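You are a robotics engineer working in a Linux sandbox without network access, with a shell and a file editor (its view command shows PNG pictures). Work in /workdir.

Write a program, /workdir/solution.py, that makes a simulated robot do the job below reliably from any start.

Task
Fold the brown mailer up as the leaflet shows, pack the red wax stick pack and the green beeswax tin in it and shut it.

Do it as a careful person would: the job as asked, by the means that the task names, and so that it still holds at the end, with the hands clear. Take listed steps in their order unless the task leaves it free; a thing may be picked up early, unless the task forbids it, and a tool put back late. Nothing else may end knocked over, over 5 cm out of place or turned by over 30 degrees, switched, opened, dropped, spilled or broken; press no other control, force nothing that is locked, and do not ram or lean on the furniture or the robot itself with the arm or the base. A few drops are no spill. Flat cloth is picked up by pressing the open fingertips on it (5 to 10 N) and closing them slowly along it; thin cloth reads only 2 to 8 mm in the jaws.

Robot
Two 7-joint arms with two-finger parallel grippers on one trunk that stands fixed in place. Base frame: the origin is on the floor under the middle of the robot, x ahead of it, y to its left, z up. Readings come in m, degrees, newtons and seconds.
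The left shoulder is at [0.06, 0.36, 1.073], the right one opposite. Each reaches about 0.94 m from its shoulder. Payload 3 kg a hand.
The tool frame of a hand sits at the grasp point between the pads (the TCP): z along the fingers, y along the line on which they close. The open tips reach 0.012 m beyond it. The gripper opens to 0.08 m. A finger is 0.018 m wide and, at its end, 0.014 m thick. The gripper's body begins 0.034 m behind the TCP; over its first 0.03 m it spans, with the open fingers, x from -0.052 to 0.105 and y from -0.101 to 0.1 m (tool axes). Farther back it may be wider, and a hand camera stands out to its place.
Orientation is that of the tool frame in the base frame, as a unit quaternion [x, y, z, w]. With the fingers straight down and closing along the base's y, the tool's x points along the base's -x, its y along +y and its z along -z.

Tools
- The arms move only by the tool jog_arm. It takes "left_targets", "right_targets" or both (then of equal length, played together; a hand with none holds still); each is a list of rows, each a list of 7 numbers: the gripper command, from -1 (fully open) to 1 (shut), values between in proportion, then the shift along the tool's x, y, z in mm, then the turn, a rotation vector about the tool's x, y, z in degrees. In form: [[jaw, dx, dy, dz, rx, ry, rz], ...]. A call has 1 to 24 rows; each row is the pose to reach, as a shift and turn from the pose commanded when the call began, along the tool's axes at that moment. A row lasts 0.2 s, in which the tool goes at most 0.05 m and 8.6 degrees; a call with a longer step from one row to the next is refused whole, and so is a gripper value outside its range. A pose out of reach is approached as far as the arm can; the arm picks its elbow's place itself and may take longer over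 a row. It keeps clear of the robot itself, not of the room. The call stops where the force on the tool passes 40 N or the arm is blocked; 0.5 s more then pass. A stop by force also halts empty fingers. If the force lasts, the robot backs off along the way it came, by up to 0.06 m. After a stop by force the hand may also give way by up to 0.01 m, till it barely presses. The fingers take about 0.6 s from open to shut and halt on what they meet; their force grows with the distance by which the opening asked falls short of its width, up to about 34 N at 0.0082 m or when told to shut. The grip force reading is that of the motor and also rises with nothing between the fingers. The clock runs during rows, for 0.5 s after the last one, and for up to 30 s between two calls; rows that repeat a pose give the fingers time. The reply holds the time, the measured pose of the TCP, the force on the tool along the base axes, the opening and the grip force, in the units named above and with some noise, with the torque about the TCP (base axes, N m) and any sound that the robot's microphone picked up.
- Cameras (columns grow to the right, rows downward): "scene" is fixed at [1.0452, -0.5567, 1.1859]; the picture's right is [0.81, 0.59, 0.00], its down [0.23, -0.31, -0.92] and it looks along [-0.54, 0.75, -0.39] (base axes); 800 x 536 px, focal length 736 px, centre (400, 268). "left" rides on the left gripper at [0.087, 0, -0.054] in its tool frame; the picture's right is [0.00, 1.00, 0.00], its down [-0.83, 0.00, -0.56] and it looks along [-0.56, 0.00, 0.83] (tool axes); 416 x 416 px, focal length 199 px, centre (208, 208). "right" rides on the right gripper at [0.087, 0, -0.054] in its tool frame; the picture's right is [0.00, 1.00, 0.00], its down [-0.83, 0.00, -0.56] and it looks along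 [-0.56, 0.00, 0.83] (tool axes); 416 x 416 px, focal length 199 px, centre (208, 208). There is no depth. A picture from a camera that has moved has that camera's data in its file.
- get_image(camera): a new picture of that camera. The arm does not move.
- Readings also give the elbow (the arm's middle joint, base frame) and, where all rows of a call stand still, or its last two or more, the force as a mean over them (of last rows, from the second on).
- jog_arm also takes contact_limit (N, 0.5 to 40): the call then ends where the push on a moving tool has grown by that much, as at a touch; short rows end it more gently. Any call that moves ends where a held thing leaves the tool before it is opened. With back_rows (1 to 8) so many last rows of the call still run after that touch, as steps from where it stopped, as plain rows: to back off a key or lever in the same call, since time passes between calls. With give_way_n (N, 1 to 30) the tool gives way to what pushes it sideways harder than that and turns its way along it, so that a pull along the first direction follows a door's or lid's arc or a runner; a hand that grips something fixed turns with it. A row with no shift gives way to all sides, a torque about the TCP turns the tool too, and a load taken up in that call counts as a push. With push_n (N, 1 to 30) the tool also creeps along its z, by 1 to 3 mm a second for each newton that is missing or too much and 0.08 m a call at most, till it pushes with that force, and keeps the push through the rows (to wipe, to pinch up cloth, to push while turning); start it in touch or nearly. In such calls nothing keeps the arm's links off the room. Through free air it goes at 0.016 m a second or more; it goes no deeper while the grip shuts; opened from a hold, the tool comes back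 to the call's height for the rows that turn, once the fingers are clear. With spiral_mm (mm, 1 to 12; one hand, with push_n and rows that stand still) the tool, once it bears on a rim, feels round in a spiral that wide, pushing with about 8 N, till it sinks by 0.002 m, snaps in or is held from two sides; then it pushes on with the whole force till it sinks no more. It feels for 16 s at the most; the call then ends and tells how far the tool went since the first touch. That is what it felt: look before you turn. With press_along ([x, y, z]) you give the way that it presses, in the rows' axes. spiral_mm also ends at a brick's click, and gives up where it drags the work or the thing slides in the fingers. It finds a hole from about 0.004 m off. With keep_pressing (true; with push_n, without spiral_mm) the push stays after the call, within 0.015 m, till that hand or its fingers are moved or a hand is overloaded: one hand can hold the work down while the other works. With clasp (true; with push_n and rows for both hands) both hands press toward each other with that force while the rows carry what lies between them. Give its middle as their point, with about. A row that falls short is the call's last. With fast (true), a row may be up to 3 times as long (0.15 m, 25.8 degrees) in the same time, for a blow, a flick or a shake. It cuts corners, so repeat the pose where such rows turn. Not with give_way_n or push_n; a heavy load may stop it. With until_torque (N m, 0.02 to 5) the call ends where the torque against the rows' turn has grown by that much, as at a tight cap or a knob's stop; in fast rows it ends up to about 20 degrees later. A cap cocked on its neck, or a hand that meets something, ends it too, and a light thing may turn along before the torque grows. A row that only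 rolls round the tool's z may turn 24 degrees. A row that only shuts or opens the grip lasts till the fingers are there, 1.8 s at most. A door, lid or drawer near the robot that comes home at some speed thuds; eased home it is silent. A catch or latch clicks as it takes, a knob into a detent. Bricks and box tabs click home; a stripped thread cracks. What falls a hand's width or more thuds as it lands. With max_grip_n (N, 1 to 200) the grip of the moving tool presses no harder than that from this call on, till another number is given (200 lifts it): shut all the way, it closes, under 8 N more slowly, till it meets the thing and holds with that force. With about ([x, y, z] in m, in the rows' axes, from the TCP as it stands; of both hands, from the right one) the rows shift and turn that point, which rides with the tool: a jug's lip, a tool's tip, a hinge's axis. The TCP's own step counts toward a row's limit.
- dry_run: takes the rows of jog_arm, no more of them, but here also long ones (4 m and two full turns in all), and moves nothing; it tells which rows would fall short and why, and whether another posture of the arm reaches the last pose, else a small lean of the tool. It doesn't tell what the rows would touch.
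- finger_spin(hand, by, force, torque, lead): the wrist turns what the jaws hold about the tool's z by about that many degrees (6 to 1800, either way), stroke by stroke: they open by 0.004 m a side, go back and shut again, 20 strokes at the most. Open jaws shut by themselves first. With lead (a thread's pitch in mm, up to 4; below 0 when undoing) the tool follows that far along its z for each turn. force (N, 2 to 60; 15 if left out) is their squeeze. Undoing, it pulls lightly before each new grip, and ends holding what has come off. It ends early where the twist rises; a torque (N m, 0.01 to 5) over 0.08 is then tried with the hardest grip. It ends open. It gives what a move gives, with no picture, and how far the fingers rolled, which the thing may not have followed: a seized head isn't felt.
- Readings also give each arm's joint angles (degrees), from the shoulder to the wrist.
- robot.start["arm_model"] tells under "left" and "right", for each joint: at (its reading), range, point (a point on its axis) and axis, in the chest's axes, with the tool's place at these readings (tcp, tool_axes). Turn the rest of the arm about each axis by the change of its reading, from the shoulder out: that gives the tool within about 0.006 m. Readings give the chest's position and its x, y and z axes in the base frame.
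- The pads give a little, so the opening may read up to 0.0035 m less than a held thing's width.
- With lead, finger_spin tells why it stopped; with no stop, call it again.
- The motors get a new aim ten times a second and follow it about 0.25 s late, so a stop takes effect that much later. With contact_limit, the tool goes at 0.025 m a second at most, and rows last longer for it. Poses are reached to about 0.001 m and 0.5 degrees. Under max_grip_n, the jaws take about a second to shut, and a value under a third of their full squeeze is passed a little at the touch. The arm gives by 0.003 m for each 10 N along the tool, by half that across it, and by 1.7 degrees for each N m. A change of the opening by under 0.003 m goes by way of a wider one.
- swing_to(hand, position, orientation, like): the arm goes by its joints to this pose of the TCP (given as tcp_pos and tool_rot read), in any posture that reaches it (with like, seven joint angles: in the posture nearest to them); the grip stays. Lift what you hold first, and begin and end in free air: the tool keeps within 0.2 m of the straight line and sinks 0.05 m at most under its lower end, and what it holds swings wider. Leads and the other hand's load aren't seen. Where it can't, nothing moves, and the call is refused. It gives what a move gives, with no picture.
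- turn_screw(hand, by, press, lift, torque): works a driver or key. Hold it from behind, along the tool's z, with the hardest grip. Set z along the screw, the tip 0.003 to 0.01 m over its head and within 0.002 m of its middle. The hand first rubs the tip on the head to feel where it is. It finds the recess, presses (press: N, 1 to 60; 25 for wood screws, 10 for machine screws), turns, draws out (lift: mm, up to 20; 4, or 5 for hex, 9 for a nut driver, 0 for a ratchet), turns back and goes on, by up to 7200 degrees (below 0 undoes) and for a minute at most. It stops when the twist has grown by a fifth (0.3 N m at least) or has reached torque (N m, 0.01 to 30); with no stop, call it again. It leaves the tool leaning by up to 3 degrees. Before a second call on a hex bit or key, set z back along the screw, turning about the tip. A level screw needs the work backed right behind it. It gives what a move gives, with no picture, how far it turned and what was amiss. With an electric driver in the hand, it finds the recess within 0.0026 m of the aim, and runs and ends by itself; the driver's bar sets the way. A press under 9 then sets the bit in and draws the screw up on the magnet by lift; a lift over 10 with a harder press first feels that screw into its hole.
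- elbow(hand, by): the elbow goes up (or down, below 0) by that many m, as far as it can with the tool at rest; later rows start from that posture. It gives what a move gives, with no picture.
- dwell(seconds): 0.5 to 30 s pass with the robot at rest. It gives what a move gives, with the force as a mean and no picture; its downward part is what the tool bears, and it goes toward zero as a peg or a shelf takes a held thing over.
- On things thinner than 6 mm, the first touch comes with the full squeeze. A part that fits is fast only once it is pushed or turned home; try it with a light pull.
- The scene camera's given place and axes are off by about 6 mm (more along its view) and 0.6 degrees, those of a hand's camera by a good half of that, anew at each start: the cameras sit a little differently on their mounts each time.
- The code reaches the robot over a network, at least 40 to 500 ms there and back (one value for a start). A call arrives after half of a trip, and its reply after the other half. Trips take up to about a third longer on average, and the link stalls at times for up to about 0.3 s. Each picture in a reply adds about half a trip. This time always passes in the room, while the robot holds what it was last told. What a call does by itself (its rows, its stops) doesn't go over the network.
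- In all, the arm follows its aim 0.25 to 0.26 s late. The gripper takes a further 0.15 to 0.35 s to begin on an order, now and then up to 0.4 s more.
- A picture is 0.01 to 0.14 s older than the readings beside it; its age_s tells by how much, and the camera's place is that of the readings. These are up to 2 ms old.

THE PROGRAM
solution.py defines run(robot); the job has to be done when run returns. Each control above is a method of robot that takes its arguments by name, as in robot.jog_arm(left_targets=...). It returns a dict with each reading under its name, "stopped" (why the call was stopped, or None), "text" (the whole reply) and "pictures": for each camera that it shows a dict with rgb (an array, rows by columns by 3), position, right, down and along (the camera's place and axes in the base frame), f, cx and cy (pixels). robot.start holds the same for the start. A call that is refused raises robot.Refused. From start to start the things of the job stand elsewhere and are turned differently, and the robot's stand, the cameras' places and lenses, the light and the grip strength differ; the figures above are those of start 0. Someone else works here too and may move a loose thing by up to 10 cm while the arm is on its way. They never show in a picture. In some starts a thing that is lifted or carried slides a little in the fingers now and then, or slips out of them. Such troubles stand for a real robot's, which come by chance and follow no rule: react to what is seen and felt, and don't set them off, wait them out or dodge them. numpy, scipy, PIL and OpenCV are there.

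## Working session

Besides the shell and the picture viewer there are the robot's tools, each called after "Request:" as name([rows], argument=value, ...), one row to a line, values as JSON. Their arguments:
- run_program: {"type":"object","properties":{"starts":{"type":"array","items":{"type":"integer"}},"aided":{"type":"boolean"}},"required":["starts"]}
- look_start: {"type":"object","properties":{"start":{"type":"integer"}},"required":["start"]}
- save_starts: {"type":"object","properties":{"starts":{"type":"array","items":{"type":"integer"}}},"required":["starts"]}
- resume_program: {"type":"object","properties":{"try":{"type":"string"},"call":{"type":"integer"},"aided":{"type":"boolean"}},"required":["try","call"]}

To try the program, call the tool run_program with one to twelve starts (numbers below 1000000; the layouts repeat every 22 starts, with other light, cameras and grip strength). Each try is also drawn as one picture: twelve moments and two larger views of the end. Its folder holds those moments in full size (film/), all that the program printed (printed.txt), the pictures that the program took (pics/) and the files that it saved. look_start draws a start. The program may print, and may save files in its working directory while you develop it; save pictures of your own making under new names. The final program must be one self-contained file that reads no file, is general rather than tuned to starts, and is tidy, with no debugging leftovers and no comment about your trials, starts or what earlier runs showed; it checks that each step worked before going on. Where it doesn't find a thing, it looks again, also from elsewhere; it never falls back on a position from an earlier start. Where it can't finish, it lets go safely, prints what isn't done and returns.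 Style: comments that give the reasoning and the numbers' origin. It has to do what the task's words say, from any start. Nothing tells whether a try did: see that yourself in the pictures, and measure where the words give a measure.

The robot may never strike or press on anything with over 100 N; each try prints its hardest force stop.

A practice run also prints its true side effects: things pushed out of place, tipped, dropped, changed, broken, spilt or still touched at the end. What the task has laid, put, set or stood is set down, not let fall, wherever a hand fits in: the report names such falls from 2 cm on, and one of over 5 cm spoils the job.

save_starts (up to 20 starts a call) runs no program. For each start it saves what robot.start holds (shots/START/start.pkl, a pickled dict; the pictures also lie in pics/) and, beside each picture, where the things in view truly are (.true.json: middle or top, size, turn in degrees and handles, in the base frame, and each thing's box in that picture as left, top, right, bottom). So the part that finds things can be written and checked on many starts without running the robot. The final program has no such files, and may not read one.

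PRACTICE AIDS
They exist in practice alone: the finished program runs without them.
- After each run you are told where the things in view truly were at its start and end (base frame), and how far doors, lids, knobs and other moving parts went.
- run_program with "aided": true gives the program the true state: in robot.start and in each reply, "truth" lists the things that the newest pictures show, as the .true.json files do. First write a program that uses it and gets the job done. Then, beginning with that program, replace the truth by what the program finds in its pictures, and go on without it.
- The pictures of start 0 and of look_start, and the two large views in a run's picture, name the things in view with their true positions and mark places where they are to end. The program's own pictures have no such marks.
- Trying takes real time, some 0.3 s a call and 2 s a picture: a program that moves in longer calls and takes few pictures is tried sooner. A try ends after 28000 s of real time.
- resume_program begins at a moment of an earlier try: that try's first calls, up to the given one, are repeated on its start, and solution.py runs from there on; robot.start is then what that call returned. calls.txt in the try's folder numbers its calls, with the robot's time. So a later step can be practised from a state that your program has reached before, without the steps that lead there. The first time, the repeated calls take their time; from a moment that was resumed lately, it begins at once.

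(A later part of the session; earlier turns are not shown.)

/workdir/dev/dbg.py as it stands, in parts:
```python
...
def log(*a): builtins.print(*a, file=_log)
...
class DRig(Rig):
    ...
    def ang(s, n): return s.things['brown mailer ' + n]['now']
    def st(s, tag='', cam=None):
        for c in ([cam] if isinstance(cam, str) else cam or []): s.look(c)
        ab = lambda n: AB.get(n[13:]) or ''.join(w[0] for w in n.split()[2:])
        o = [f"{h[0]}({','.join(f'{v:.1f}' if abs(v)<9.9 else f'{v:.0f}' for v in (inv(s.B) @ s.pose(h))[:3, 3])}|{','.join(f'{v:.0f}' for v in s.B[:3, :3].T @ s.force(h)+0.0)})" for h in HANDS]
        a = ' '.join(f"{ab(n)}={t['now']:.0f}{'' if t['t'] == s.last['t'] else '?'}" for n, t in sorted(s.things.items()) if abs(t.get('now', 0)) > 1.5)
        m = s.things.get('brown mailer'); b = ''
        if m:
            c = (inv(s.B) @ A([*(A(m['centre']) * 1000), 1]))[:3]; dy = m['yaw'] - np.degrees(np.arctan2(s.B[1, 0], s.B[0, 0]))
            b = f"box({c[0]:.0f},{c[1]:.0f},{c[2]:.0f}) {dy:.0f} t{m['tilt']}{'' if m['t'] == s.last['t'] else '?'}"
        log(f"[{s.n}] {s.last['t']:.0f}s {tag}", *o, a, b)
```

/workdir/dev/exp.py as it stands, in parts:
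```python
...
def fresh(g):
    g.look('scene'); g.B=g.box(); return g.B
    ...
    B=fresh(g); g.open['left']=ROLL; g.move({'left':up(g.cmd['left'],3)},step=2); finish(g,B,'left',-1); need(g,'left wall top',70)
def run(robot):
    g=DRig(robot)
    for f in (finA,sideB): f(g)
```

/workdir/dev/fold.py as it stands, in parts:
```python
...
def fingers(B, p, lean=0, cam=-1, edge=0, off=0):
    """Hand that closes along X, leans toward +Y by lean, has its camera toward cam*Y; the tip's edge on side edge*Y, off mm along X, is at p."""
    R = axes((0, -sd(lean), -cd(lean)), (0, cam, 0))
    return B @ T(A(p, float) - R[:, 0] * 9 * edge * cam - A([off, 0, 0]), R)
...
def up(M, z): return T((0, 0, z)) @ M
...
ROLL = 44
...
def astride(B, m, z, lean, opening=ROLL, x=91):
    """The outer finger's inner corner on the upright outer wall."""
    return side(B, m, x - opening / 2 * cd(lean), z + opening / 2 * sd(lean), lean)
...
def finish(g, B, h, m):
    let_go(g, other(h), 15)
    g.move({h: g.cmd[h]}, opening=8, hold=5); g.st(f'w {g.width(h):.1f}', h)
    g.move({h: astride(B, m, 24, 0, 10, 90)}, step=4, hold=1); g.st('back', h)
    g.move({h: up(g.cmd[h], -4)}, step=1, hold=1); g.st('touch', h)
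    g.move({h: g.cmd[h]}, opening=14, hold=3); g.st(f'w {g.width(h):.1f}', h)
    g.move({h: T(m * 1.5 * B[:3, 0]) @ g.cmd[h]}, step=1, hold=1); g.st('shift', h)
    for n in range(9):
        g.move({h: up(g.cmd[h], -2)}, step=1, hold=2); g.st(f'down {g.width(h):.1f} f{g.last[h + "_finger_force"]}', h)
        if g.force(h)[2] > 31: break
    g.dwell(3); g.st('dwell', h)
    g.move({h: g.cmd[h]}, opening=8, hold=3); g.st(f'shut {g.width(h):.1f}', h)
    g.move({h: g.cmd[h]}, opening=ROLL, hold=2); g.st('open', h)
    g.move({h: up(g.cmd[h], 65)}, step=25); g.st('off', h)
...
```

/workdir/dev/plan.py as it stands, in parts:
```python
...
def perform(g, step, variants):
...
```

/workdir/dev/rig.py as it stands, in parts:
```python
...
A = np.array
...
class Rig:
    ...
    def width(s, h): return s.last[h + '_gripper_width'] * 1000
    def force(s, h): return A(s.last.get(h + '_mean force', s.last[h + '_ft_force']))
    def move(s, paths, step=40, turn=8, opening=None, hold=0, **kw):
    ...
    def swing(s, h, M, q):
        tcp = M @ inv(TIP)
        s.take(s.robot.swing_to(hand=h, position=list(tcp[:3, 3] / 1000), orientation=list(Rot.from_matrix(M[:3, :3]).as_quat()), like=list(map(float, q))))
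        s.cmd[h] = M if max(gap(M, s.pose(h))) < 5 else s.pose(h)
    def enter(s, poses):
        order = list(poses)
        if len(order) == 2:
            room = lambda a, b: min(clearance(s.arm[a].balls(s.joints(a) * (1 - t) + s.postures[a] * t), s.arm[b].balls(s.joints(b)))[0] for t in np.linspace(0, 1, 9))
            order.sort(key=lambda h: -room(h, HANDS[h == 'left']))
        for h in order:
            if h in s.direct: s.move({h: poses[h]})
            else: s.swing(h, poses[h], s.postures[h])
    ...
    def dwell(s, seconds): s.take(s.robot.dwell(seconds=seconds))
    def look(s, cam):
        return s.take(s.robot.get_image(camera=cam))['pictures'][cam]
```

```bash
cd /workdir; python3 - <<'E'
s=open('dev/fold.py').read()
a=s.index("    g.move({h: g.cmd[h]}, opening=8, hold=5)"); b=s.index("    g.move({h: g.cmd[h]}, opening=ROLL, hold=2); g.st('open', h)")
s=s[:a]+'''    g.move({h: g.cmd[h]}, opening=8.5, hold=5); g.st(f'w {g.width(h):.1f}', h)
    g.move({h: astride(B, m, 24, 0, 10, 90)}, step=4, hold=1); g.st('back', h)
    g.move({h: up(g.cmd[h], -4)}, step=1, hold=1); g.st('touch', h)
    for n in range(9):
        g.move({h: up(g.cmd[h], -2)}, step=1, hold=2); g.st(f'down {g.width(h):.1f} f{g.last[h + "_finger_force"]}', h)
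        if g.force(h)[2] > 32: break
    g.dwell(3); g.st('dwell', h)
    g.move({h: g.cmd[h]}, opening=4, hold=3); g.st(f'shut {g.width(h):.1f}', h)
    g.move({h: up(g.cmd[h], 9)}, step=3, hold=1); g.st('eased', h)
'''+s[b:]
open('dev/fold.py','w').write(s)
E
```

```text
(no output)
```

Request:
resume_program(try="047_start16", call=208, aided=true)

```text
start 16: the program ran to its end; ended at 421 s after 31 calls; force stops 0; side effects: none; picture: runs/052_start16/film.png
truly, at the start (base frame, m): brown mailer middle [0.532, -0.045, 0.741], turned -43.0 degrees; red wax stick pack middle [0.471, 0.191, 0.748], turned 27.0 degrees; brown mailer inside top [0.534, -0.042, 0.743], turned -43.0 degrees; green beeswax tin middle [0.334, 0.148, 0.749], turned -48.0 degrees; brown mailer right front ear middle [0.556, -0.177, 0.741], turned to -0.0 degrees (shut 90.0, open 0.0); brown mailer front wall middle [0.476, -0.105, 0.741], turned to 0.0 degrees (shut 90.0, open 0.0); brown mailer right outer wall middle [0.619, -0.126, 0.741], turned to -0.0 degrees (shut 90.0, open 0.0); brown mailer right wall top middle [0.644, -0.149, 0.741], turned to -0.0 degrees (shut 90.0, open 0.0); brown mailer right inner wall middle [0.668, -0.171, 0.741], turned to -0.0 degrees (shut 90.0, open 0.0); brown mailer left lid wing middle [0.569, 0.142, 0.741], turned to 0.0 degrees (shut 90.0, open 0.0); brown mailer left back ear middle [0.507, 0.087, 0.741], turned to 0.0 degrees (shut 90.0, open 0.0); brown mailer right back ear middle [0.665, -0.059, 0.741], turned to 0.0 degrees (shut 90.0, open 0.0); mailer leaflet middle [0.778, 0.236, 0.887], turned -47.0 degrees; brown mailer left inner wall middle [0.395, 0.081, 0.741], turned to -0.0 degrees (shut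 90.0, open 0.0); brown mailer left front ear middle [0.398, -0.032, 0.741], turned to -0.0 degrees (shut 90.0, open 0.0); brown mailer back wall middle [0.587, 0.015, 0.741], turned to -0.0 degrees (shut 90.0, open 0.0)
truly, at the end (base frame, m): brown mailer middle [0.568, -0.063, 0.741], turned -89.0 degrees; red wax stick pack middle [0.471, 0.191, 0.748], turned 27.0 degrees; brown mailer inside top [0.572, -0.063, 0.743], turned -89.0 degrees; green beeswax tin middle [0.334, 0.148, 0.749], turned -48.0 degrees; brown mailer right wall top middle [0.57, -0.215, 0.742], turned to 0.4 degrees (shut 90.0, open 0.0); brown mailer left inner wall middle [0.567, 0.034, 0.802], turned to 76.4 degrees (shut 90.0, open 0.0); brown mailer right inner wall middle [0.57, -0.248, 0.743], turned to 0.6 degrees (shut 90.0, open 0.0); brown mailer right outer wall middle [0.569, -0.182, 0.742], turned to 0.7 degrees (shut 90.0, open 0.0); brown mailer left wall top middle [0.567, 0.063, 0.793], turned to 39.8 degrees (shut 90.0, open 0.0); brown mailer left front ear middle [0.539, 0.022, 0.77], turned to 89.1 degrees (shut 90.0, open 0.0); brown mailer left outer wall middle [0.567, 0.045, 0.766], turned to 51.8 degrees (shut 90.0, open 0.0); brown mailer left lid wing middle [0.621, 0.037, 0.852], turned to 0.1 degrees (shut 90.0, open 0.0); brown mailer right front ear middle [0.541, -0.145, 0.77], turned to 96.7 degrees (shut 90.0, open 0.0); brown mailer left back ear middle [0.597, 0.023, 0.771], turned to 89.3 degrees (shut 90.0, open 0.0); brown mailer right back ear middle [0.599, -0.145, 0.771], turned to 95.1 degrees (shut 90.0, open 0.0); brown mailer front wall middle [0.517, -0.063, 0.772], turned to 91.4 degrees (shut 90.0, open 0.0)
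truly, parts that move: brown mailer right front ear turns from 90 (shut) to 0 (open) degrees: -0 at the start, -0 to 97.1 on the way, 96.7 at the end; brown mailer front wall turns from 90 (shut) to 0 (open) degrees: 0 at the start, 0 to 91.6 on the way, 91.4 at the end; brown mailer right outer wall turns from 90 (shut) to 0 (open) degrees: -0 at the start, -0 to 0.7 on the way, 0.7 at the end; brown mailer right wall top turns from 90 (shut) to 0 (open) degrees: -0 at the start, -0.6 to 0.4 on the way, 0.4 at the end; brown mailer right inner wall turns from 90 (shut) to 0 (open) degrees: -0 at the start, -0 to 0.9 on the way, 0.6 at the end; brown mailer left lid wing turns from 90 (shut) to 0 (open) degrees: 0 at the start, 0 to 0.2 on the way, 0.1 at the end; brown mailer left back ear turns from 90 (shut) to 0 (open) degrees: 0 at the start, 0 to 89.3 on the way, 89.3 at the end; brown mailer right back ear turns from 90 (shut) to 0 (open) degrees: 0 at the start, 0 to 95.5 on the way, 95.1 at the end
left wall top 39.8
```

```bash
cd /workdir; dev/L 50 230 | sed 's/[lr][bf]e=[0-9?]* //g; s/[BF]=[0-9?]* //g'
```

```text
== 052_start16 21:15:24
[5] 394s w 10.4 l(-69,-22,24|-0,-0,-0) r(158,-1.7,13|-1,0,-0) liw=124? low=90? lwt=53? box(15,0,2) -0 t0?
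[7] 396s back l(-84,-22,24|1,-1,4) r(158,-1.7,13|1,-0,0) liw=121? low=90? lwt=58? box(1,-1,2) -1 t0?
[9] 398s touch l(-84,-22,21|-0,-2,7) r(158,-1.8,13|-1,-1,-1) liw=119? low=90? lwt=60? box(1,-1,1) -1 t0?
[11] 400s down 8.9 f5.4 l(-84,-21,21|-0,-2,12) r(158,-1.8,13|-0,-0,-0) liw=119? low=90? lwt=61? box(1,-1,2) -1 t0?
[13] 401s down 8.9 f6.3 l(-84,-21,21|0,-2,14) r(158,-1.9,13|0,-1,0) liw=118? low=90? lwt=61? box(1,-1,2) -1 t0?
[15] 403s down 9.0 f6.5 l(-84,-21,20|-3,-3,19) r(158,-1.9,13|0,-1,0) liw=115? low=90? lwt=64? box(1,0,2) -0 t0?
[17] 405s down 9.0 f7.0 l(-84,-21,20|-4,-3,23) r(158,-2.0,13|-0,0,0) liw=113? low=90? lwt=67? box(1,0,2) -0 t0?
[19] 407s down 9.2 f6.5 l(-84,-20,20|-5,-4,28) r(158,-2.1,13|-0,0,-0) liw=112? low=90? lwt=68? box(2,0,2) -0 t0?
[21] 408s down 9.3 f7.2 l(-84,-20,20|-5,-5,33) r(158,-2.2,13|0,0,0) liw=111? low=90? lwt=69? box(2,0,2) -0 t0?
[23] 412s dwell l(-83,-20,20|-4,-6,32) r(158,-2.1,13|-0,1,0) liw=110? low=90? lwt=70? box(2,0,2) -0 t0?
[25] 415s shut 9.0 l(-83,-20,20|-5,-3,32) r(158,-2.1,13|0,1,-1) liw=110? low=90? lwt=70? box(2,1,2) -0 t0?
[27] 416s eased l(-83,-20,20|-1,1,12) r(158,-1.8,13|-0,-1,-1) liw=110? low=90? lwt=70? box(2,1,2) -0 t0?
[29] 419s open l(-83,-19,21|-1,0,2) r(158,-1.7,13|1,-0,-1) liw=99? low=90? lwt=60? box(2,1,1) -0 t0?
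[31] 421s off l(-85,-22,79|0,-0,-0) r(158,-1.7,13|0,0,-1) liw=76? low=52? lwt=40? box(8,-2,1) 1 t0?
```

```bash
cd /workdir; ls runs/047_start16/pics | grep png | tr '\n' ' '; dev/M 047 3 1.25 -11 -10 -9 -8 -7 -6
```

```text
225_scene.png 236_left.png 239_left.png 241_left.png 243_left.png 245_left.png 247_left.png 249_left.png 251_left.png 254_left.png 257_scene.png 
```

View /workdir/pics/v.png

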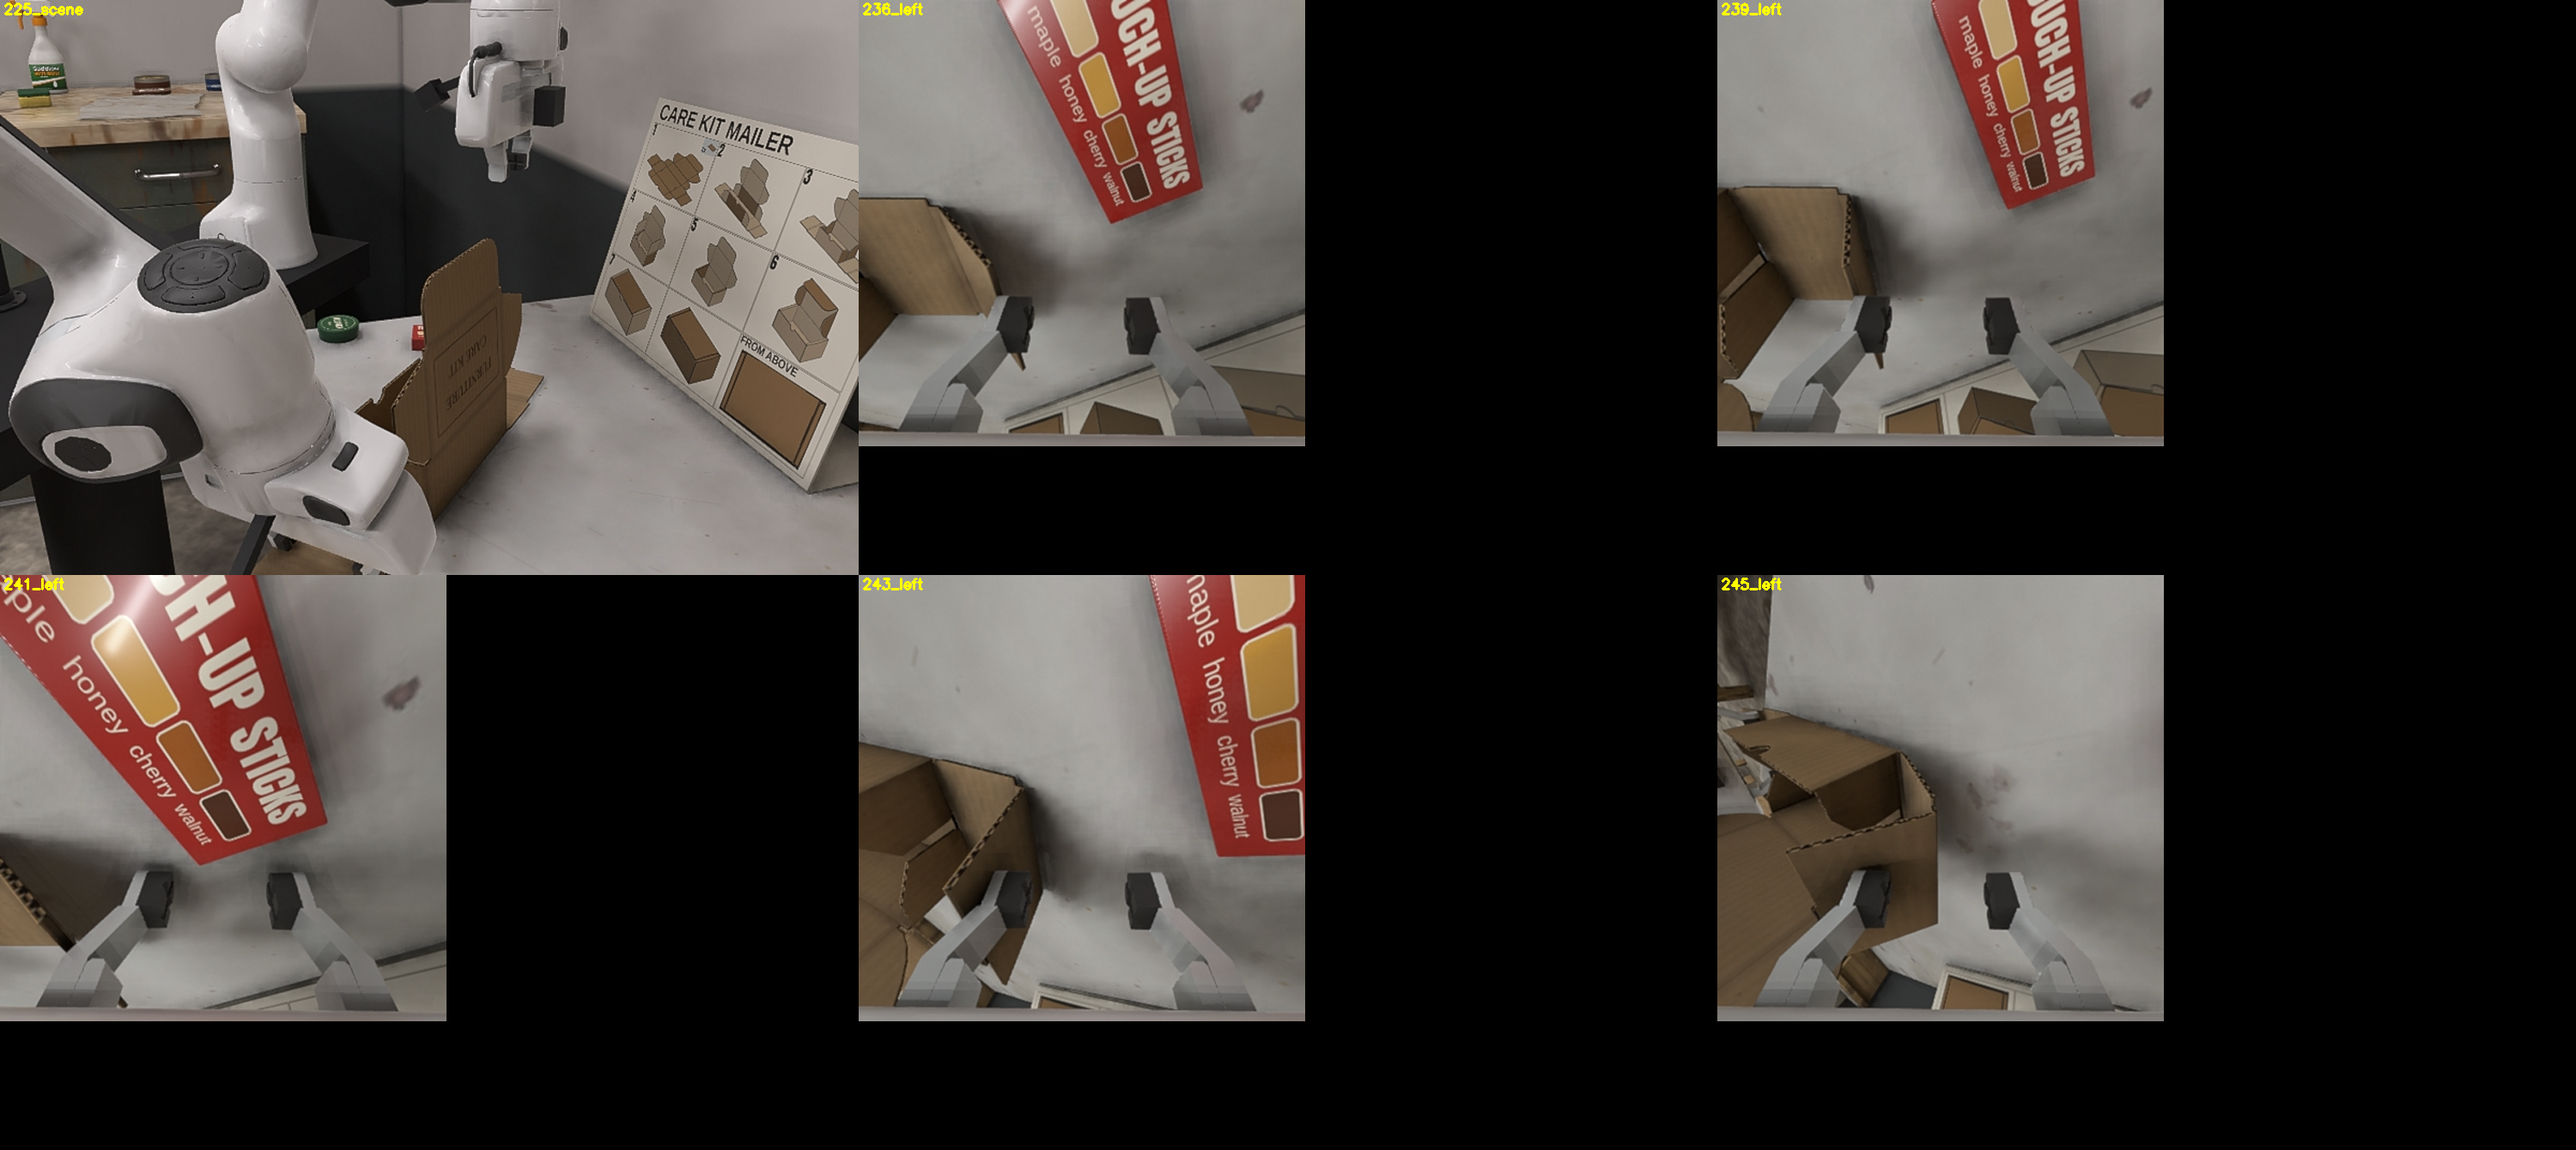

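```bash
cd /workdir; python3 - <<'E'
s=open('dev/exp.py').read()
s=s.replace("def run(robot)","""def closeups(g):
    B=fresh(g); h='right'; out=[]
    def step(g):
        g.enter({h: fingers(B,(80,60,120),0,-1)})
        for x,y in ((85,55),(150,10),(210,55),(90,-10)):
            g.move({h: fingers(B,(x,y,12),0,-1)},opening=80,hold=2)
            if g.real: out.append(g.look(h))
    perform(g,step,[()]); pickle.dump((B,out),open('close.pkl','wb'))
def run(robot)""").replace("(finA,sideB)","(closeups,)")
open('dev/exp.py','w').write(s)
E
```

```text
(no output)
```

Request:
run_program(starts=[16], aided=true)

```text
start 16: the program ran to its end; ended at 11 s after 10 calls; force stops 0; side effects: none; picture: runs/053_start16/film.png
truly, at the start (base frame, m): brown mailer middle [0.532, -0.045, 0.741], turned -43.0 degrees; red wax stick pack middle [0.471, 0.191, 0.748], turned 27.0 degrees; brown mailer inside top [0.534, -0.042, 0.743], turned -43.0 degrees; green beeswax tin middle [0.334, 0.148, 0.749], turned -48.0 degrees; brown mailer right front ear middle [0.556, -0.177, 0.741], turned to -0.0 degrees (shut 90.0, open 0.0); brown mailer front wall middle [0.476, -0.105, 0.741], turned to 0.0 degrees (shut 90.0, open 0.0); brown mailer right outer wall middle [0.619, -0.126, 0.741], turned to -0.0 degrees (shut 90.0, open 0.0); brown mailer right wall top middle [0.644, -0.149, 0.741], turned to -0.0 degrees (shut 90.0, open 0.0); brown mailer right inner wall middle [0.668, -0.171, 0.741], turned to -0.0 degrees (shut 90.0, open 0.0); brown mailer left lid wing middle [0.569, 0.142, 0.741], turned to 0.0 degrees (shut 90.0, open 0.0); brown mailer left back ear middle [0.507, 0.087, 0.741], turned to 0.0 degrees (shut 90.0, open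 0.0); brown mailer right back ear middle [0.665, -0.059, 0.741], turned to 0.0 degrees (shut 90.0, open 0.0); mailer leaflet middle [0.778, 0.236, 0.887], turned -47.0 degrees; brown mailer left inner wall middle [0.395, 0.081, 0.741], turned to -0.0 degrees (shut 90.0, open 0.0); brown mailer left front ear middle [0.398, -0.032, 0.741], turned to -0.0 degrees (shut 90.0, open 0.0); brown mailer back wall middle [0.587, 0.015, 0.741], turned to -0.0 degrees (shut 90.0, open 0.0)
truly, at the end (base frame, m): brown mailer middle [0.532, -0.045, 0.741], turned -43.0 degrees; red wax stick pack middle [0.471, 0.191, 0.748], turned 27.0 degrees; brown mailer inside top [0.534, -0.042, 0.743], turned -43.0 degrees; green beeswax tin middle [0.334, 0.148, 0.749], turned -48.0 degrees; brown mailer right outer wall middle [0.619, -0.126, 0.741], turned to -0.0 degrees (shut 90.0, open 0.0); brown mailer right wall top middle [0.644, -0.149, 0.741], turned to -0.0 degrees (shut 90.0, open 0.0); brown mailer right front ear middle [0.556, -0.177, 0.741], turned to -0.0 degrees (shut 90.0, open 0.0); brown mailer right back ear middle [0.665, -0.059, 0.741], turned to 0.0 degrees (shut 90.0, open 0.0); brown mailer right inner wall middle [0.668, -0.171, 0.741], turned to -0.0 degrees (shut 90.0, open 0.0); brown mailer front wall middle [0.476, -0.105, 0.741], turned to 0.0 degrees (shut 90.0, open 0.0); brown mailer back wall middle [0.587, 0.015, 0.741], turned to -0.0 degrees (shut 90.0, open 0.0); brown mailer right lid wing middle [0.715, 0.007, 0.741], turned to 0.0 degrees (shut 90.0, open 0.0); brown mailer lid middle [0.642, 0.074, 0.741], turned to -0.0 degrees (shut 90.0, open 0.0); brown mailer left outer wall middle [0.444, 0.035, 0.741], turned to -0.0 degrees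 (shut 90.0, open 0.0); brown mailer left front ear middle [0.398, -0.032, 0.741], turned to -0.0 degrees (shut 90.0, open 0.0); brown mailer left back ear middle [0.507, 0.087, 0.741], turned to 0.0 degrees (shut 90.0, open 0.0)
truly, parts that move: brown mailer right front ear turns from 90 (shut) to 0 (open) degrees: -0 at the start, -0 to -0 on the way, -0 at the end; brown mailer front wall turns from 90 (shut) to 0 (open) degrees: 0 at the start, 0 to 0 on the way, 0 at the end; brown mailer right outer wall turns from 90 (shut) to 0 (open) degrees: -0 at the start, -0 to -0 on the way, -0 at the end; brown mailer right wall top turns from 90 (shut) to 0 (open) degrees: -0 at the start, -0 to -0 on the way, -0 at the end; brown mailer right inner wall turns from 90 (shut) to 0 (open) degrees: -0 at the start, -0 to -0 on the way, -0 at the end; brown mailer left lid wing turns from 90 (shut) to 0 (open) degrees: 0 at the start, 0 to 0 on the way, 0 at the end; brown mailer left back ear turns from 90 (shut) to 0 (open) degrees: 0 at the start, 0 to 0 on the way, 0 at the end; brown mailer right back ear turns from 90 (shut) to 0 (open) degrees: 0 at the start, 0 to 0 on the way, 0 at the end
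```

```bash
cd /workdir; cat > dev/t2.py <<'E'
import pickle,glob,cv2,numpy as np
from rig import *
B,ps=pickle.load(open(sorted(glob.glob('/workdir/runs/*/close.pkl'))[-1],'rb'))
def ortho(p,x0,x1,y0,y1,res=.1,z=3):
    X,Y=np.meshgrid(np.arange(x0,x1,res),np.arange(y1,y0,-res)); P=np.stack([X,Y,X*0+z],-1)@B[:3,:3].T+B[:3,3]
    d=P-A(p['position'])*1000; w=d@A(p['along']); u=p['cx']+p['f']*(d@A(p['right']))/w; v=p['cy']+p['f']*(d@A(p['down']))/w
    im=cv2.remap(p['rgb'][...,::-1].copy(),u.astype('f4')-.5,v.astype('f4')-.5,cv2.INTER_CUBIC); im=cv2.convertScaleAbs(im,alpha=1.4)
    for x in range(x0,x1,5): cv2.line(im,(int((x-x0)/res),0),(int((x-x0)/res),12),(255,0,0)); x%10 or cv2.putText(im,str(x),(int((x-x0)/res),24),0,.45,(255,0,0))
    for y in range(y0,y1,5): cv2.line(im,(0,int((y1-y)/res)),(12,int((y1-y)/res)),(255,0,0)); y%10 or cv2.putText(im,str(y),(12,int((y1-y)/res)),0,.45,(255,0,0))
    return im
cv2.imwrite('/workdir/pics/v.png',np.vstack([np.hstack([ortho(ps[0],60,120,-25,25),ortho(ps[2],180,240,-25,25)]),np.hstack([ortho(ps[1],120,180,-75,-25),ortho(ps[3],65,125,-115,-45,.1)[200:]])]))
E
cd dev; python3 t2.py
```

```text
(no output)
```

View /workdir/pics/v.png

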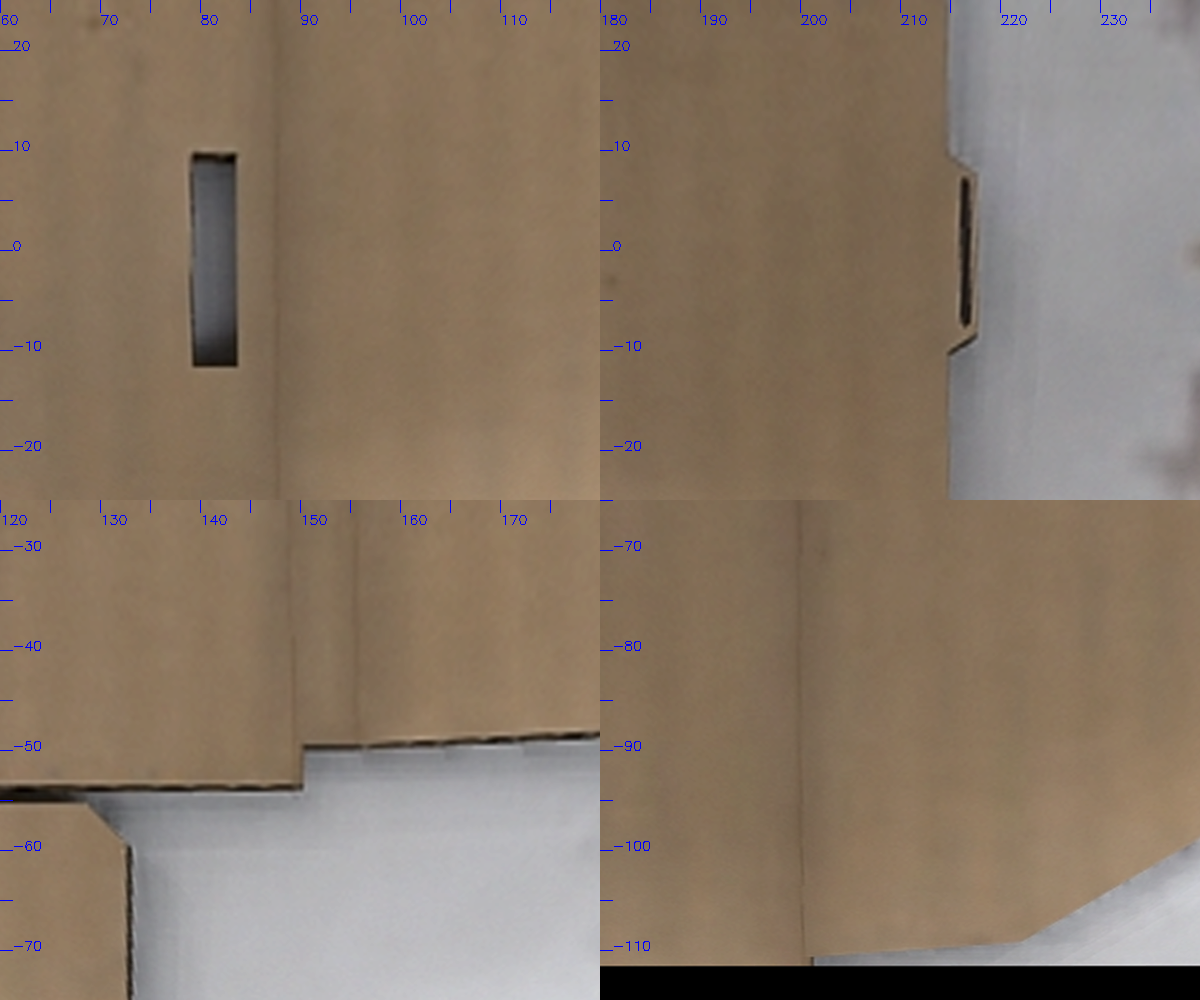

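```bash
cd /workdir
python3 - <<'E'
s=open('dev/dbg.py').read()
s=s.replace("        log(f\"[{s.n}] {s.last['t']:.0f}s {tag}\", *o, a, b)","""        for n in ('left', 'right'):
            try: o_, t_, i_ = [s.ang(f'{n} {w}') for w in ('outer wall', 'wall top', 'inner wall')]
            except KeyError: continue
            if o_ > 80 and t_ > 30 and t_ < 86: b += ' tab %.1f,%.1f' % tuple(A([88.3, 1.5]) + sum(l * A([cd(t), sd(t)]) for l, t in ((61.1, o_), (6.5, o_ + t_), (62.2, o_ + t_ + i_))))
        log(f"[{s.n}] {s.last['t']:.0f}s {tag}", *o, a, b)""")
open('dev/dbg.py','w').write(s)
s=open('dev/fold.py').read()
a=s.index("    g.move({h: g.cmd[h]}, opening=8.5, hold=5)"); b=s.index("    g.move({h: g.cmd[h]}, opening=ROLL, hold=2); g.st('open', h)")
s=s[:a]+'''    g.move({h: g.cmd[h]}, opening=8.5, hold=5); g.st(f'w {g.width(h):.1f}', h)
    g.move({h: astride(B, m, 24, 0, 10, 90)}, step=4, hold=1); g.st('back', h)
    base = g.cmd[h]
    for w in (11.3, 10.3, 9.3, 6):
        g.move({h: g.cmd[h]}, opening=w, hold=5); g.st(f'open {w} {g.width(h):.1f} f{g.last[h + "_finger_force"]}', h)
        for z in (9, 12, 15):
            g.move({h: up(base, -z)}, step=1.5, hold=2); g.st(f'down {g.width(h):.1f} f{g.last[h + "_finger_force"]}', h)
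        top = g.ang(HANDS[m > 0] + ' wall top')
        g.move({h: base}, step=3, hold=1)
        if top > 80: break
'''+s[b:]
open('dev/fold.py','w').write(s)
s=open('dev/exp.py').read().replace("(closeups,)","(finA,sideB)")
open('dev/exp.py','w').write(s)
E
```

```text
(no output)
```

Request:
resume_program(try="047_start16", call=208, aided=true)

```text
start 16: the program ran to its end; ended at 446 s after 51 calls; force stops 0; side effects: none; picture: runs/054_start16/film.png
truly, at the start (base frame, m): brown mailer middle [0.532, -0.045, 0.741], turned -43.0 degrees; red wax stick pack middle [0.471, 0.191, 0.748], turned 27.0 degrees; brown mailer inside top [0.534, -0.042, 0.743], turned -43.0 degrees; green beeswax tin middle [0.334, 0.148, 0.749], turned -48.0 degrees; brown mailer right front ear middle [0.556, -0.177, 0.741], turned to -0.0 degrees (shut 90.0, open 0.0); brown mailer front wall middle [0.476, -0.105, 0.741], turned to 0.0 degrees (shut 90.0, open 0.0); brown mailer right outer wall middle [0.619, -0.126, 0.741], turned to -0.0 degrees (shut 90.0, open 0.0); brown mailer right wall top middle [0.644, -0.149, 0.741], turned to -0.0 degrees (shut 90.0, open 0.0); brown mailer right inner wall middle [0.668, -0.171, 0.741], turned to -0.0 degrees (shut 90.0, open 0.0); brown mailer left lid wing middle [0.569, 0.142, 0.741], turned to 0.0 degrees (shut 90.0, open 0.0); brown mailer left back ear middle [0.507, 0.087, 0.741], turned to 0.0 degrees (shut 90.0, open 0.0); brown mailer right back ear middle [0.665, -0.059, 0.741], turned to 0.0 degrees (shut 90.0, open 0.0); mailer leaflet middle [0.778, 0.236, 0.887], turned -47.0 degrees; brown mailer left inner wall middle [0.395, 0.081, 0.741], turned to -0.0 degrees (shut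 90.0, open 0.0); brown mailer left front ear middle [0.398, -0.032, 0.741], turned to -0.0 degrees (shut 90.0, open 0.0); brown mailer back wall middle [0.587, 0.015, 0.741], turned to -0.0 degrees (shut 90.0, open 0.0)
truly, at the end (base frame, m): brown mailer middle [0.569, -0.064, 0.741], turned -90.0 degrees; red wax stick pack middle [0.471, 0.191, 0.748], turned 27.0 degrees; brown mailer inside top [0.573, -0.064, 0.743], turned -90.0 degrees; green beeswax tin middle [0.334, 0.148, 0.749], turned -48.0 degrees; brown mailer right wall top middle [0.57, -0.217, 0.742], turned to 0.9 degrees (shut 90.0, open 0.0); brown mailer right inner wall middle [0.57, -0.25, 0.744], turned to 0.8 degrees (shut 90.0, open 0.0); brown mailer right outer wall middle [0.569, -0.183, 0.742], turned to 0.6 degrees (shut 90.0, open 0.0); brown mailer left inner wall middle [0.568, 0.033, 0.803], turned to 76.7 degrees (shut 90.0, open 0.0); brown mailer left wall top middle [0.568, 0.062, 0.793], turned to 39.1 degrees (shut 90.0, open 0.0); brown mailer left front ear middle [0.54, 0.021, 0.77], turned to 89.1 degrees (shut 90.0, open 0.0); brown mailer right front ear middle [0.541, -0.147, 0.77], turned to 96.5 degrees (shut 90.0, open 0.0); brown mailer left lid wing middle [0.623, 0.036, 0.852], turned to 0.1 degrees (shut 90.0, open 0.0); brown mailer right back ear middle [0.599, -0.147, 0.771], turned to 94.9 degrees (shut 90.0, open 0.0); brown mailer left outer wall middle [0.568, 0.043, 0.766], turned to 51.9 degrees (shut 90.0, open 0.0); brown mailer left back ear middle [0.598, 0.021, 0.771], turned to 89.4 degrees (shut 90.0, open 0.0); brown mailer right lid wing middle [0.624, -0.163, 0.852], turned to 0.1 degrees (shut 90.0, open 0.0)
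truly, parts that move: brown mailer right front ear turns from 90 (shut) to 0 (open) degrees: -0 at the start, -0 to 97.1 on the way, 96.5 at the end; brown mailer front wall turns from 90 (shut) to 0 (open) degrees: 0 at the start, 0 to 91.6 on the way, 91.4 at the end; brown mailer right outer wall turns from 90 (shut) to 0 (open) degrees: -0 at the start, -0 to 0.9 on the way, 0.6 at the end; brown mailer right wall top turns from 90 (shut) to 0 (open) degrees: -0 at the start, -0.6 to 0.9 on the way, 0.9 at the end; brown mailer right inner wall turns from 90 (shut) to 0 (open) degrees: -0 at the start, -0 to 0.9 on the way, 0.8 at the end; brown mailer left lid wing turns from 90 (shut) to 0 (open) degrees: 0 at the start, 0 to 0.2 on the way, 0.1 at the end; brown mailer left back ear turns from 90 (shut) to 0 (open) degrees: 0 at the start, 0 to 89.4 on the way, 89.4 at the end; brown mailer right back ear turns from 90 (shut) to 0 (open) degrees: 0 at the start, 0 to 95.5 on the way, 94.9 at the end
left wall top 39.1
```

```bash
cd /workdir; dev/L 50 230 | sed 's/[lr][bf]e=[0-9?]* //g; s/[BF]=[0-9?]* //g; s/r(158[^)]*)//'
```

```text
== 054_start16 21:20:49
[5] 394s w 10.5 l(-69,-22,24|-0,-0,-0)  liw=124? low=90? lwt=52? box(15,0,2) -0 t0? tab 79.4,4.4
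[7] 396s back l(-84,-22,24|1,-0,5)  liw=121? low=90? lwt=58? box(1,-1,1) -0 t0? tab 81.3,3.8
[9] 399s open 11.3 12.7 f5.2 l(-85,-22,24|-0,-1,-1)  liw=125? low=90? lwt=49? box(-1,-1,2) -0 t0? tab 76.1,5.0
  [10] STOP stopped in row 3 (left hand): the held thing left the tool; the commanded pose is now the measured one
[12] 402s down 11.7 f3.2 l(-85,-21,21|-3,-0,13)  liw=122? low=90? lwt=54? box(-1,1,2) -0 t0? tab 78.0,4.4
[14] 404s down 12.8 f5.3 l(-84,-20,21|-6,-3,21)  liw=116? low=90? lwt=60? box(-1,1,2) -0 t0? tab 77.7,3.8
[16] 406s down 12.9 f7.1 l(-84,-20,20|-5,-2,24)  liw=105? low=90? lwt=71? box(-1,1,1) -0 t0? tab 77.5,2.8
  [17] STOP stopped in row 6 (left hand): the held thing left the tool; the commanded pose is now the measured one
[20] 411s open 10.3 10.3 f0.4 l(-85,-22,24|0,-0,1)  liw=119? low=90? lwt=59? box(-1,0,3) -0 t1? tab 80.1,3.8
[22] 414s down 11.0 f2.4 l(-84,-21,20|-1,-2,13)  liw=112? low=90? lwt=66? box(1,0,2) -0 t0? tab 79.9,3.1
[24] 416s down 11.4 f3.2 l(-84,-21,20|-3,-3,17)  liw=108? low=90? lwt=70? box(1,0,1) -0 t0? tab 79.6,2.8
[26] 418s down 11.4 f3.7 l(-84,-21,20|-3,-4,25)  liw=107? low=90? lwt=70? box(1,0,1) -0 t0? tab 79.5,2.7
  [28] STOP stopped in row 1 (left hand): the held thing left the tool; the commanded pose is now the measured one
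[30] 423s open 9.3 9.2 f2.9 l(-85,-22,23|-1,-0,-0)  liw=119? low=90? lwt=61? box(-0,0,3) -0 t1? tab 82.2,3.5
[32] 425s down 9.5 f3.7 l(-85,-22,20|-4,-4,14)  liw=112? low=90? lwt=67? box(-0,0,1) -0 t0? tab 81.9,2.9
[34] 427s down 9.6 f4.5 l(-85,-22,20|-6,-5,20)  liw=111? low=90? lwt=68? box(-0,0,1) -0 t0? tab 81.7,2.8
[36] 429s down 9.6 f4.2 l(-85,-22,20|-7,-9,26)  liw=110? low=90? lwt=70? box(-0,0,1) -0 t0? tab 81.7,2.7
  [37] STOP stopped in row 6 (left hand): the held thing left the tool; the commanded pose is now the measured one
[40] 434s open 6 9.1 f19.7 l(-85,-22,24|-1,-0,-0)  liw=113? low=90? lwt=67? box(-0,-1,4) -0 t1? tab 82.2,2.9
[42] 437s down 9.1 f19.7 l(-85,-22,20|-3,-4,13)  liw=113? low=90? lwt=67? box(-0,0,1) -0 t0? tab 82.2,2.9
[44] 438s down 9.1 f20.1 l(-85,-21,20|-2,-4,19)  liw=113? low=90? lwt=67? box(-0,0,1) -0 t0? tab 82.2,2.9
[46] 440s down 9.1 f20.2 l(-85,-21,20|-5,-3,23)  liw=113? low=90? lwt=67? box(-0,0,1) -0 t0? tab 82.3,2.9
[49] 444s open l(-86,-22,24|1,1,0)  liw=100? low=88? lwt=50? box(-7,-1,1) -0 t0? tab 53.0,14.4
[51] 446s off l(-84,-23,89|-0,0,-0)  liw=77? low=52? lwt=39? box(9,-1,1) -0 t0?
```

```bash
cd /workdir; python3 - <<'E'
s=open('dev/fold.py').read()
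s=s.replace("    for w in (11.3, 10.3, 9.3, 6):","    for w in (9.5, 6):").replace("        g.move({h: g.cmd[h]}, opening=w, hold=5); g.st(f'open {w}","        if w < 9: g.move({h: g.cmd[h]}, opening=w, hold=5); g.st(f'open {w}").replace("opening=8.5, hold=5","opening=9, hold=5")
open('dev/fold.py','w').write(s)
s=open('dev/exp.py').read()
s=s.replace("def run(robot)","""def outward(g):
    B=fresh(g); h='left'
    def step(g):
        g.enter({h: fingers(B,(-100,-30,200),0,-1)})
        g.move({h: [fingers(B,(-20,-30,110),0,-1),fingers(B,(-20,-30,45),0,-1)]},opening=40); g.move({h: fingers(B,(-20,-38,45),0,-1)},step=3)
        for i in range(8):
            g.move({h: fingers(B,(-20,-39.5-i*.8,45),0,-1)},step=1,hold=1); g.st('out',h)
            if g.real and g.ang('front wall')<89.8: break
        g.move({h: [fingers(B,(-20,-32,45),0,-1),fingers(B,(-20,-32,130),0,-1)]},step=20); g.st('out',h)
    perform(g,step,[()])
def run(robot)""").replace("(finA,sideB)","(outward,sideA,sideB)")
open('dev/exp.py','w').write(s)
E
```

```text
(no output)
```

Request:
resume_program(try="044_start16", call=182, aided=true)

```text
start 16: the program ran to its end; ended at 436 s after 70 calls; force stops 0; side effects: none; picture: runs/055_start16/film.png
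truly, at the start (base frame, m): brown mailer middle [0.532, -0.045, 0.741], turned -43.0 degrees; red wax stick pack middle [0.471, 0.191, 0.748], turned 27.0 degrees; brown mailer inside top [0.534, -0.042, 0.743], turned -43.0 degrees; green beeswax tin middle [0.334, 0.148, 0.749], turned -48.0 degrees; brown mailer right front ear middle [0.556, -0.177, 0.741], turned to -0.0 degrees (shut 90.0, open 0.0); brown mailer front wall middle [0.476, -0.105, 0.741], turned to 0.0 degrees (shut 90.0, open 0.0); brown mailer right outer wall middle [0.619, -0.126, 0.741], turned to -0.0 degrees (shut 90.0, open 0.0); brown mailer right wall top middle [0.644, -0.149, 0.741], turned to -0.0 degrees (shut 90.0, open 0.0); brown mailer right inner wall middle [0.668, -0.171, 0.741], turned to -0.0 degrees (shut 90.0, open 0.0); brown mailer left lid wing middle [0.569, 0.142, 0.741], turned to 0.0 degrees (shut 90.0, open 0.0); brown mailer left back ear middle [0.507, 0.087, 0.741], turned to 0.0 degrees (shut 90.0, open 0.0); brown mailer right back ear middle [0.665, -0.059, 0.741], turned to 0.0 degrees (shut 90.0, open 0.0); mailer leaflet middle [0.778, 0.236, 0.887], turned -47.0 degrees; brown mailer left inner wall middle [0.395, 0.081, 0.741], turned to -0.0 degrees (shut 90.0, open 0.0); brown mailer left front ear middle [0.398, -0.032, 0.741], turned to -0.0 degrees (shut 90.0, open 0.0); brown mailer back wall middle [0.587, 0.015, 0.741], turned to -0.0 degrees (shut 90.0, open 0.0)
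truly, at the end (base frame, m): brown mailer middle [0.566, -0.064, 0.741], turned -91.0 degrees; red wax stick pack middle [0.471, 0.191, 0.748], turned 27.0 degrees; brown mailer inside top [0.57, -0.064, 0.743], turned -91.0 degrees; green beeswax tin middle [0.334, 0.148, 0.749], turned -48.0 degrees; brown mailer right wall top middle [0.564, -0.216, 0.742], turned to 1.2 degrees (shut 90.0, open 0.0); brown mailer right inner wall middle [0.563, -0.249, 0.744], turned to 1.0 degrees (shut 90.0, open 0.0); brown mailer right outer wall middle [0.564, -0.183, 0.742], turned to 0.7 degrees (shut 90.0, open 0.0); brown mailer left inner wall middle [0.568, 0.034, 0.804], turned to 74.6 degrees (shut 90.0, open 0.0); brown mailer left wall top middle [0.569, 0.062, 0.793], turned to 38.0 degrees (shut 90.0, open 0.0); brown mailer left front ear middle [0.539, 0.022, 0.771], turned to 89.2 degrees (shut 90.0, open 0.0); brown mailer left lid wing middle [0.62, 0.035, 0.852], turned to 0.2 degrees (shut 90.0, open 0.0); brown mailer right back ear middle [0.594, -0.147, 0.771], turned to 95.0 degrees (shut 90.0, open 0.0); brown mailer right front ear middle [0.535, -0.145, 0.771], turned to 96.6 degrees (shut 90.0, open 0.0); brown mailer left outer wall middle [0.568, 0.044, 0.766], turned to 51.9 degrees (shut 90.0, open 0.0); brown mailer right lid wing middle [0.617, -0.164, 0.853], turned to 0.1 degrees (shut 90.0, open 0.0); brown mailer lid middle [0.618, -0.065, 0.852], turned to 0.8 degrees (shut 90.0, open 0.0)
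truly, parts that move: brown mailer right front ear turns from 90 (shut) to 0 (open) degrees: -0 at the start, -0 to 97.2 on the way, 96.6 at the end; brown mailer front wall turns from 90 (shut) to 0 (open) degrees: 0 at the start, 0 to 92.7 on the way, 89.5 at the end; brown mailer right outer wall turns from 90 (shut) to 0 (open) degrees: -0 at the start, -0 to 7.3 on the way, 0.7 at the end; brown mailer right wall top turns from 90 (shut) to 0 (open) degrees: -0 at the start, -0.8 to 1.2 on the way, 1.2 at the end; brown mailer right inner wall turns from 90 (shut) to 0 (open) degrees: -0 at the start, -0 to 1 on the way, 1 at the end; brown mailer left lid wing turns from 90 (shut) to 0 (open) degrees: 0 at the start, 0 to 0.3 on the way, 0.2 at the end; brown mailer left back ear turns from 90 (shut) to 0 (open) degrees: 0 at the start, 0 to 90.1 on the way, 88.8 at the end; brown mailer right back ear turns from 90 (shut) to 0 (open) degrees: 0 at the start, 0 to 95.5 on the way, 95 at the end
left wall top 38.0
```

```bash
cd /workdir; dev/L 60 230 | sed 's/[lr][bf]e=[0-9?]* //g; s/r(1[56][0-9][^)]*)//'
```

```text
== 055_start16 21:26:45
step 36 L 50 R 50 c 75 sw [40] []
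[6] 359s out l(-20,-38,46|-0,-0,1)  B=92? F=93? box(-0,0,2) -0 t0?
[8] 360s out l(-20,-39,45|-0,0,0)  B=92? F=92? box(-0,0,2) -0 t0?
[10] 362s out l(-20,-40,46|1,0,1)  B=92? F=91? box(-0,0,2) -0 t0?
[12] 363s out l(-19,-41,45|-0,-0,-0)  B=92? F=90? box(-0,0,2) -0 t0?
[14] 364s out l(-20,-42,45|-0,0,-0)  B=92? F=89? box(-0,0,2) -0 t0?
[16] 367s out l(-19,-32,130|-0,-0,-0)  B=92? F=89? box(-0,0,2) -0 t0?
lift_side 36 L 50 R 50 c 124 sw [32] ['left', -1, 13]
[26] 382s squeeze 5.0 l(-250,-22,0.6|-12,-2,2)  B=92 F=89? box(-0,0,2) -0 t0
[29] 386s toggled l(-233,-21,42|-11,-2,9)  B=92? F=89? liw=36? lwt=8? box(1,0,2) -0 t0?
[31] 388s 70 l(-211,-21,56|-5,-0,10)  B=92? F=89? liw=67? lwt=3? box(1,0,2) -0 t0?
[33] 391s let go l(-255,-22,4.7|-0,-0,-1)  B=92? F=89? liw=32? box(1,0,2) -0 t0?
[35] 394s pass 2 l(-197,-23,28|-2,1,1)  B=92? F=89? liw=68? lwt=10? box(1,0,2) -0 t0?
[37] 397s half l(-147,-23,80|-2,0,1)  B=92? F=89? liw=86? low=25? lwt=12? row=7? box(1,0,16) 1 t8?
[39] 398s 3/4 l(-122,-23,80|-2,0,0)  B=92? F=89? liw=76? low=54? lwt=9? row=3? box(-0,0,7) 1 t3?
[41] 401s level l(-72,-22,54|0,0,2)  B=92? F=89? liw=90? low=90? lwt=10? box(-0,0,2) 1 t0?
[43] 404s down l(-69,-22,26|-1,-1,-0)  B=91? F=89? liw=128? low=88? lwt=9? box(-0,0,2) -0 t0?
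[46] 409s w 10.7 l(-69,-22,26|-1,-0,0)  B=91? F=89? liw=124? low=90? lwt=52? box(15,1,2) -0 t0? tab 79.0,4.4
[48] 411s back l(-84,-22,25|-0,-1,3)  B=91? F=90? liw=121? low=90? lwt=57? box(-0,0,1) -0 t0? tab 80.6,3.9
[50] 414s down 10.1 f4.0 l(-85,-21,21|-3,-2,16)  B=91? F=90? liw=120? low=90? lwt=59? box(-1,0,1) -0 t0? tab 81.1,3.7
[52] 415s down 10.4 f6.8 l(-85,-21,20|-5,-3,21)  B=91? F=90? liw=109? low=90? lwt=70? box(-0,0,1) -0 t0? tab 80.7,2.7
[54] 417s down 10.4 f6.7 l(-85,-21,20|-6,-4,25)  B=91? F=90? liw=108? low=90? lwt=70? box(-0,0,1) -0 t0? tab 80.7,2.6
  [55] STOP stopped in row 6 (left hand): the held thing left the tool; the commanded pose is now the measured one
  [56] STOP stopped in row 1 (left hand): the held thing left the tool; the commanded pose is now the measured one
[59] 424s open 6 8.7 f21.0 l(-85,-23,24|-0,-1,-0)  B=91? F=90? liw=121? low=90? lwt=59? box(-0,-1,3) -0 t1? tab 82.2,3.7
[61] 426s down 8.8 f20.7 l(-84,-22,23|-2,-5,19)  B=91? F=90? liw=119? low=90? lwt=60? box(1,0,2) -0 t0? tab 82.2,3.6
[63] 428s down 8.8 f21.2 l(-84,-22,23|-5,-7,25)  B=91? F=90? liw=118? low=90? lwt=61? box(1,0,1) -0 t0? tab 82.2,3.5
[65] 430s down 9.3 f21.9 l(-84,-21,21|-3,-5,26)  B=91? F=90? liw=117? low=90? lwt=63? box(1,0,2) -0 t0? tab 82.2,3.4
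[68] 434s open l(-86,-23,24|1,1,0)  B=91? F=90? liw=101? low=87? lwt=48? box(-8,-2,1) -0 t0? tab 52.0,15.3
[70] 435s off l(-85,-24,89|-0,1,-0)  B=91? F=90? liw=75? low=52? lwt=38? box(9,-4,1) -1 t0?
```

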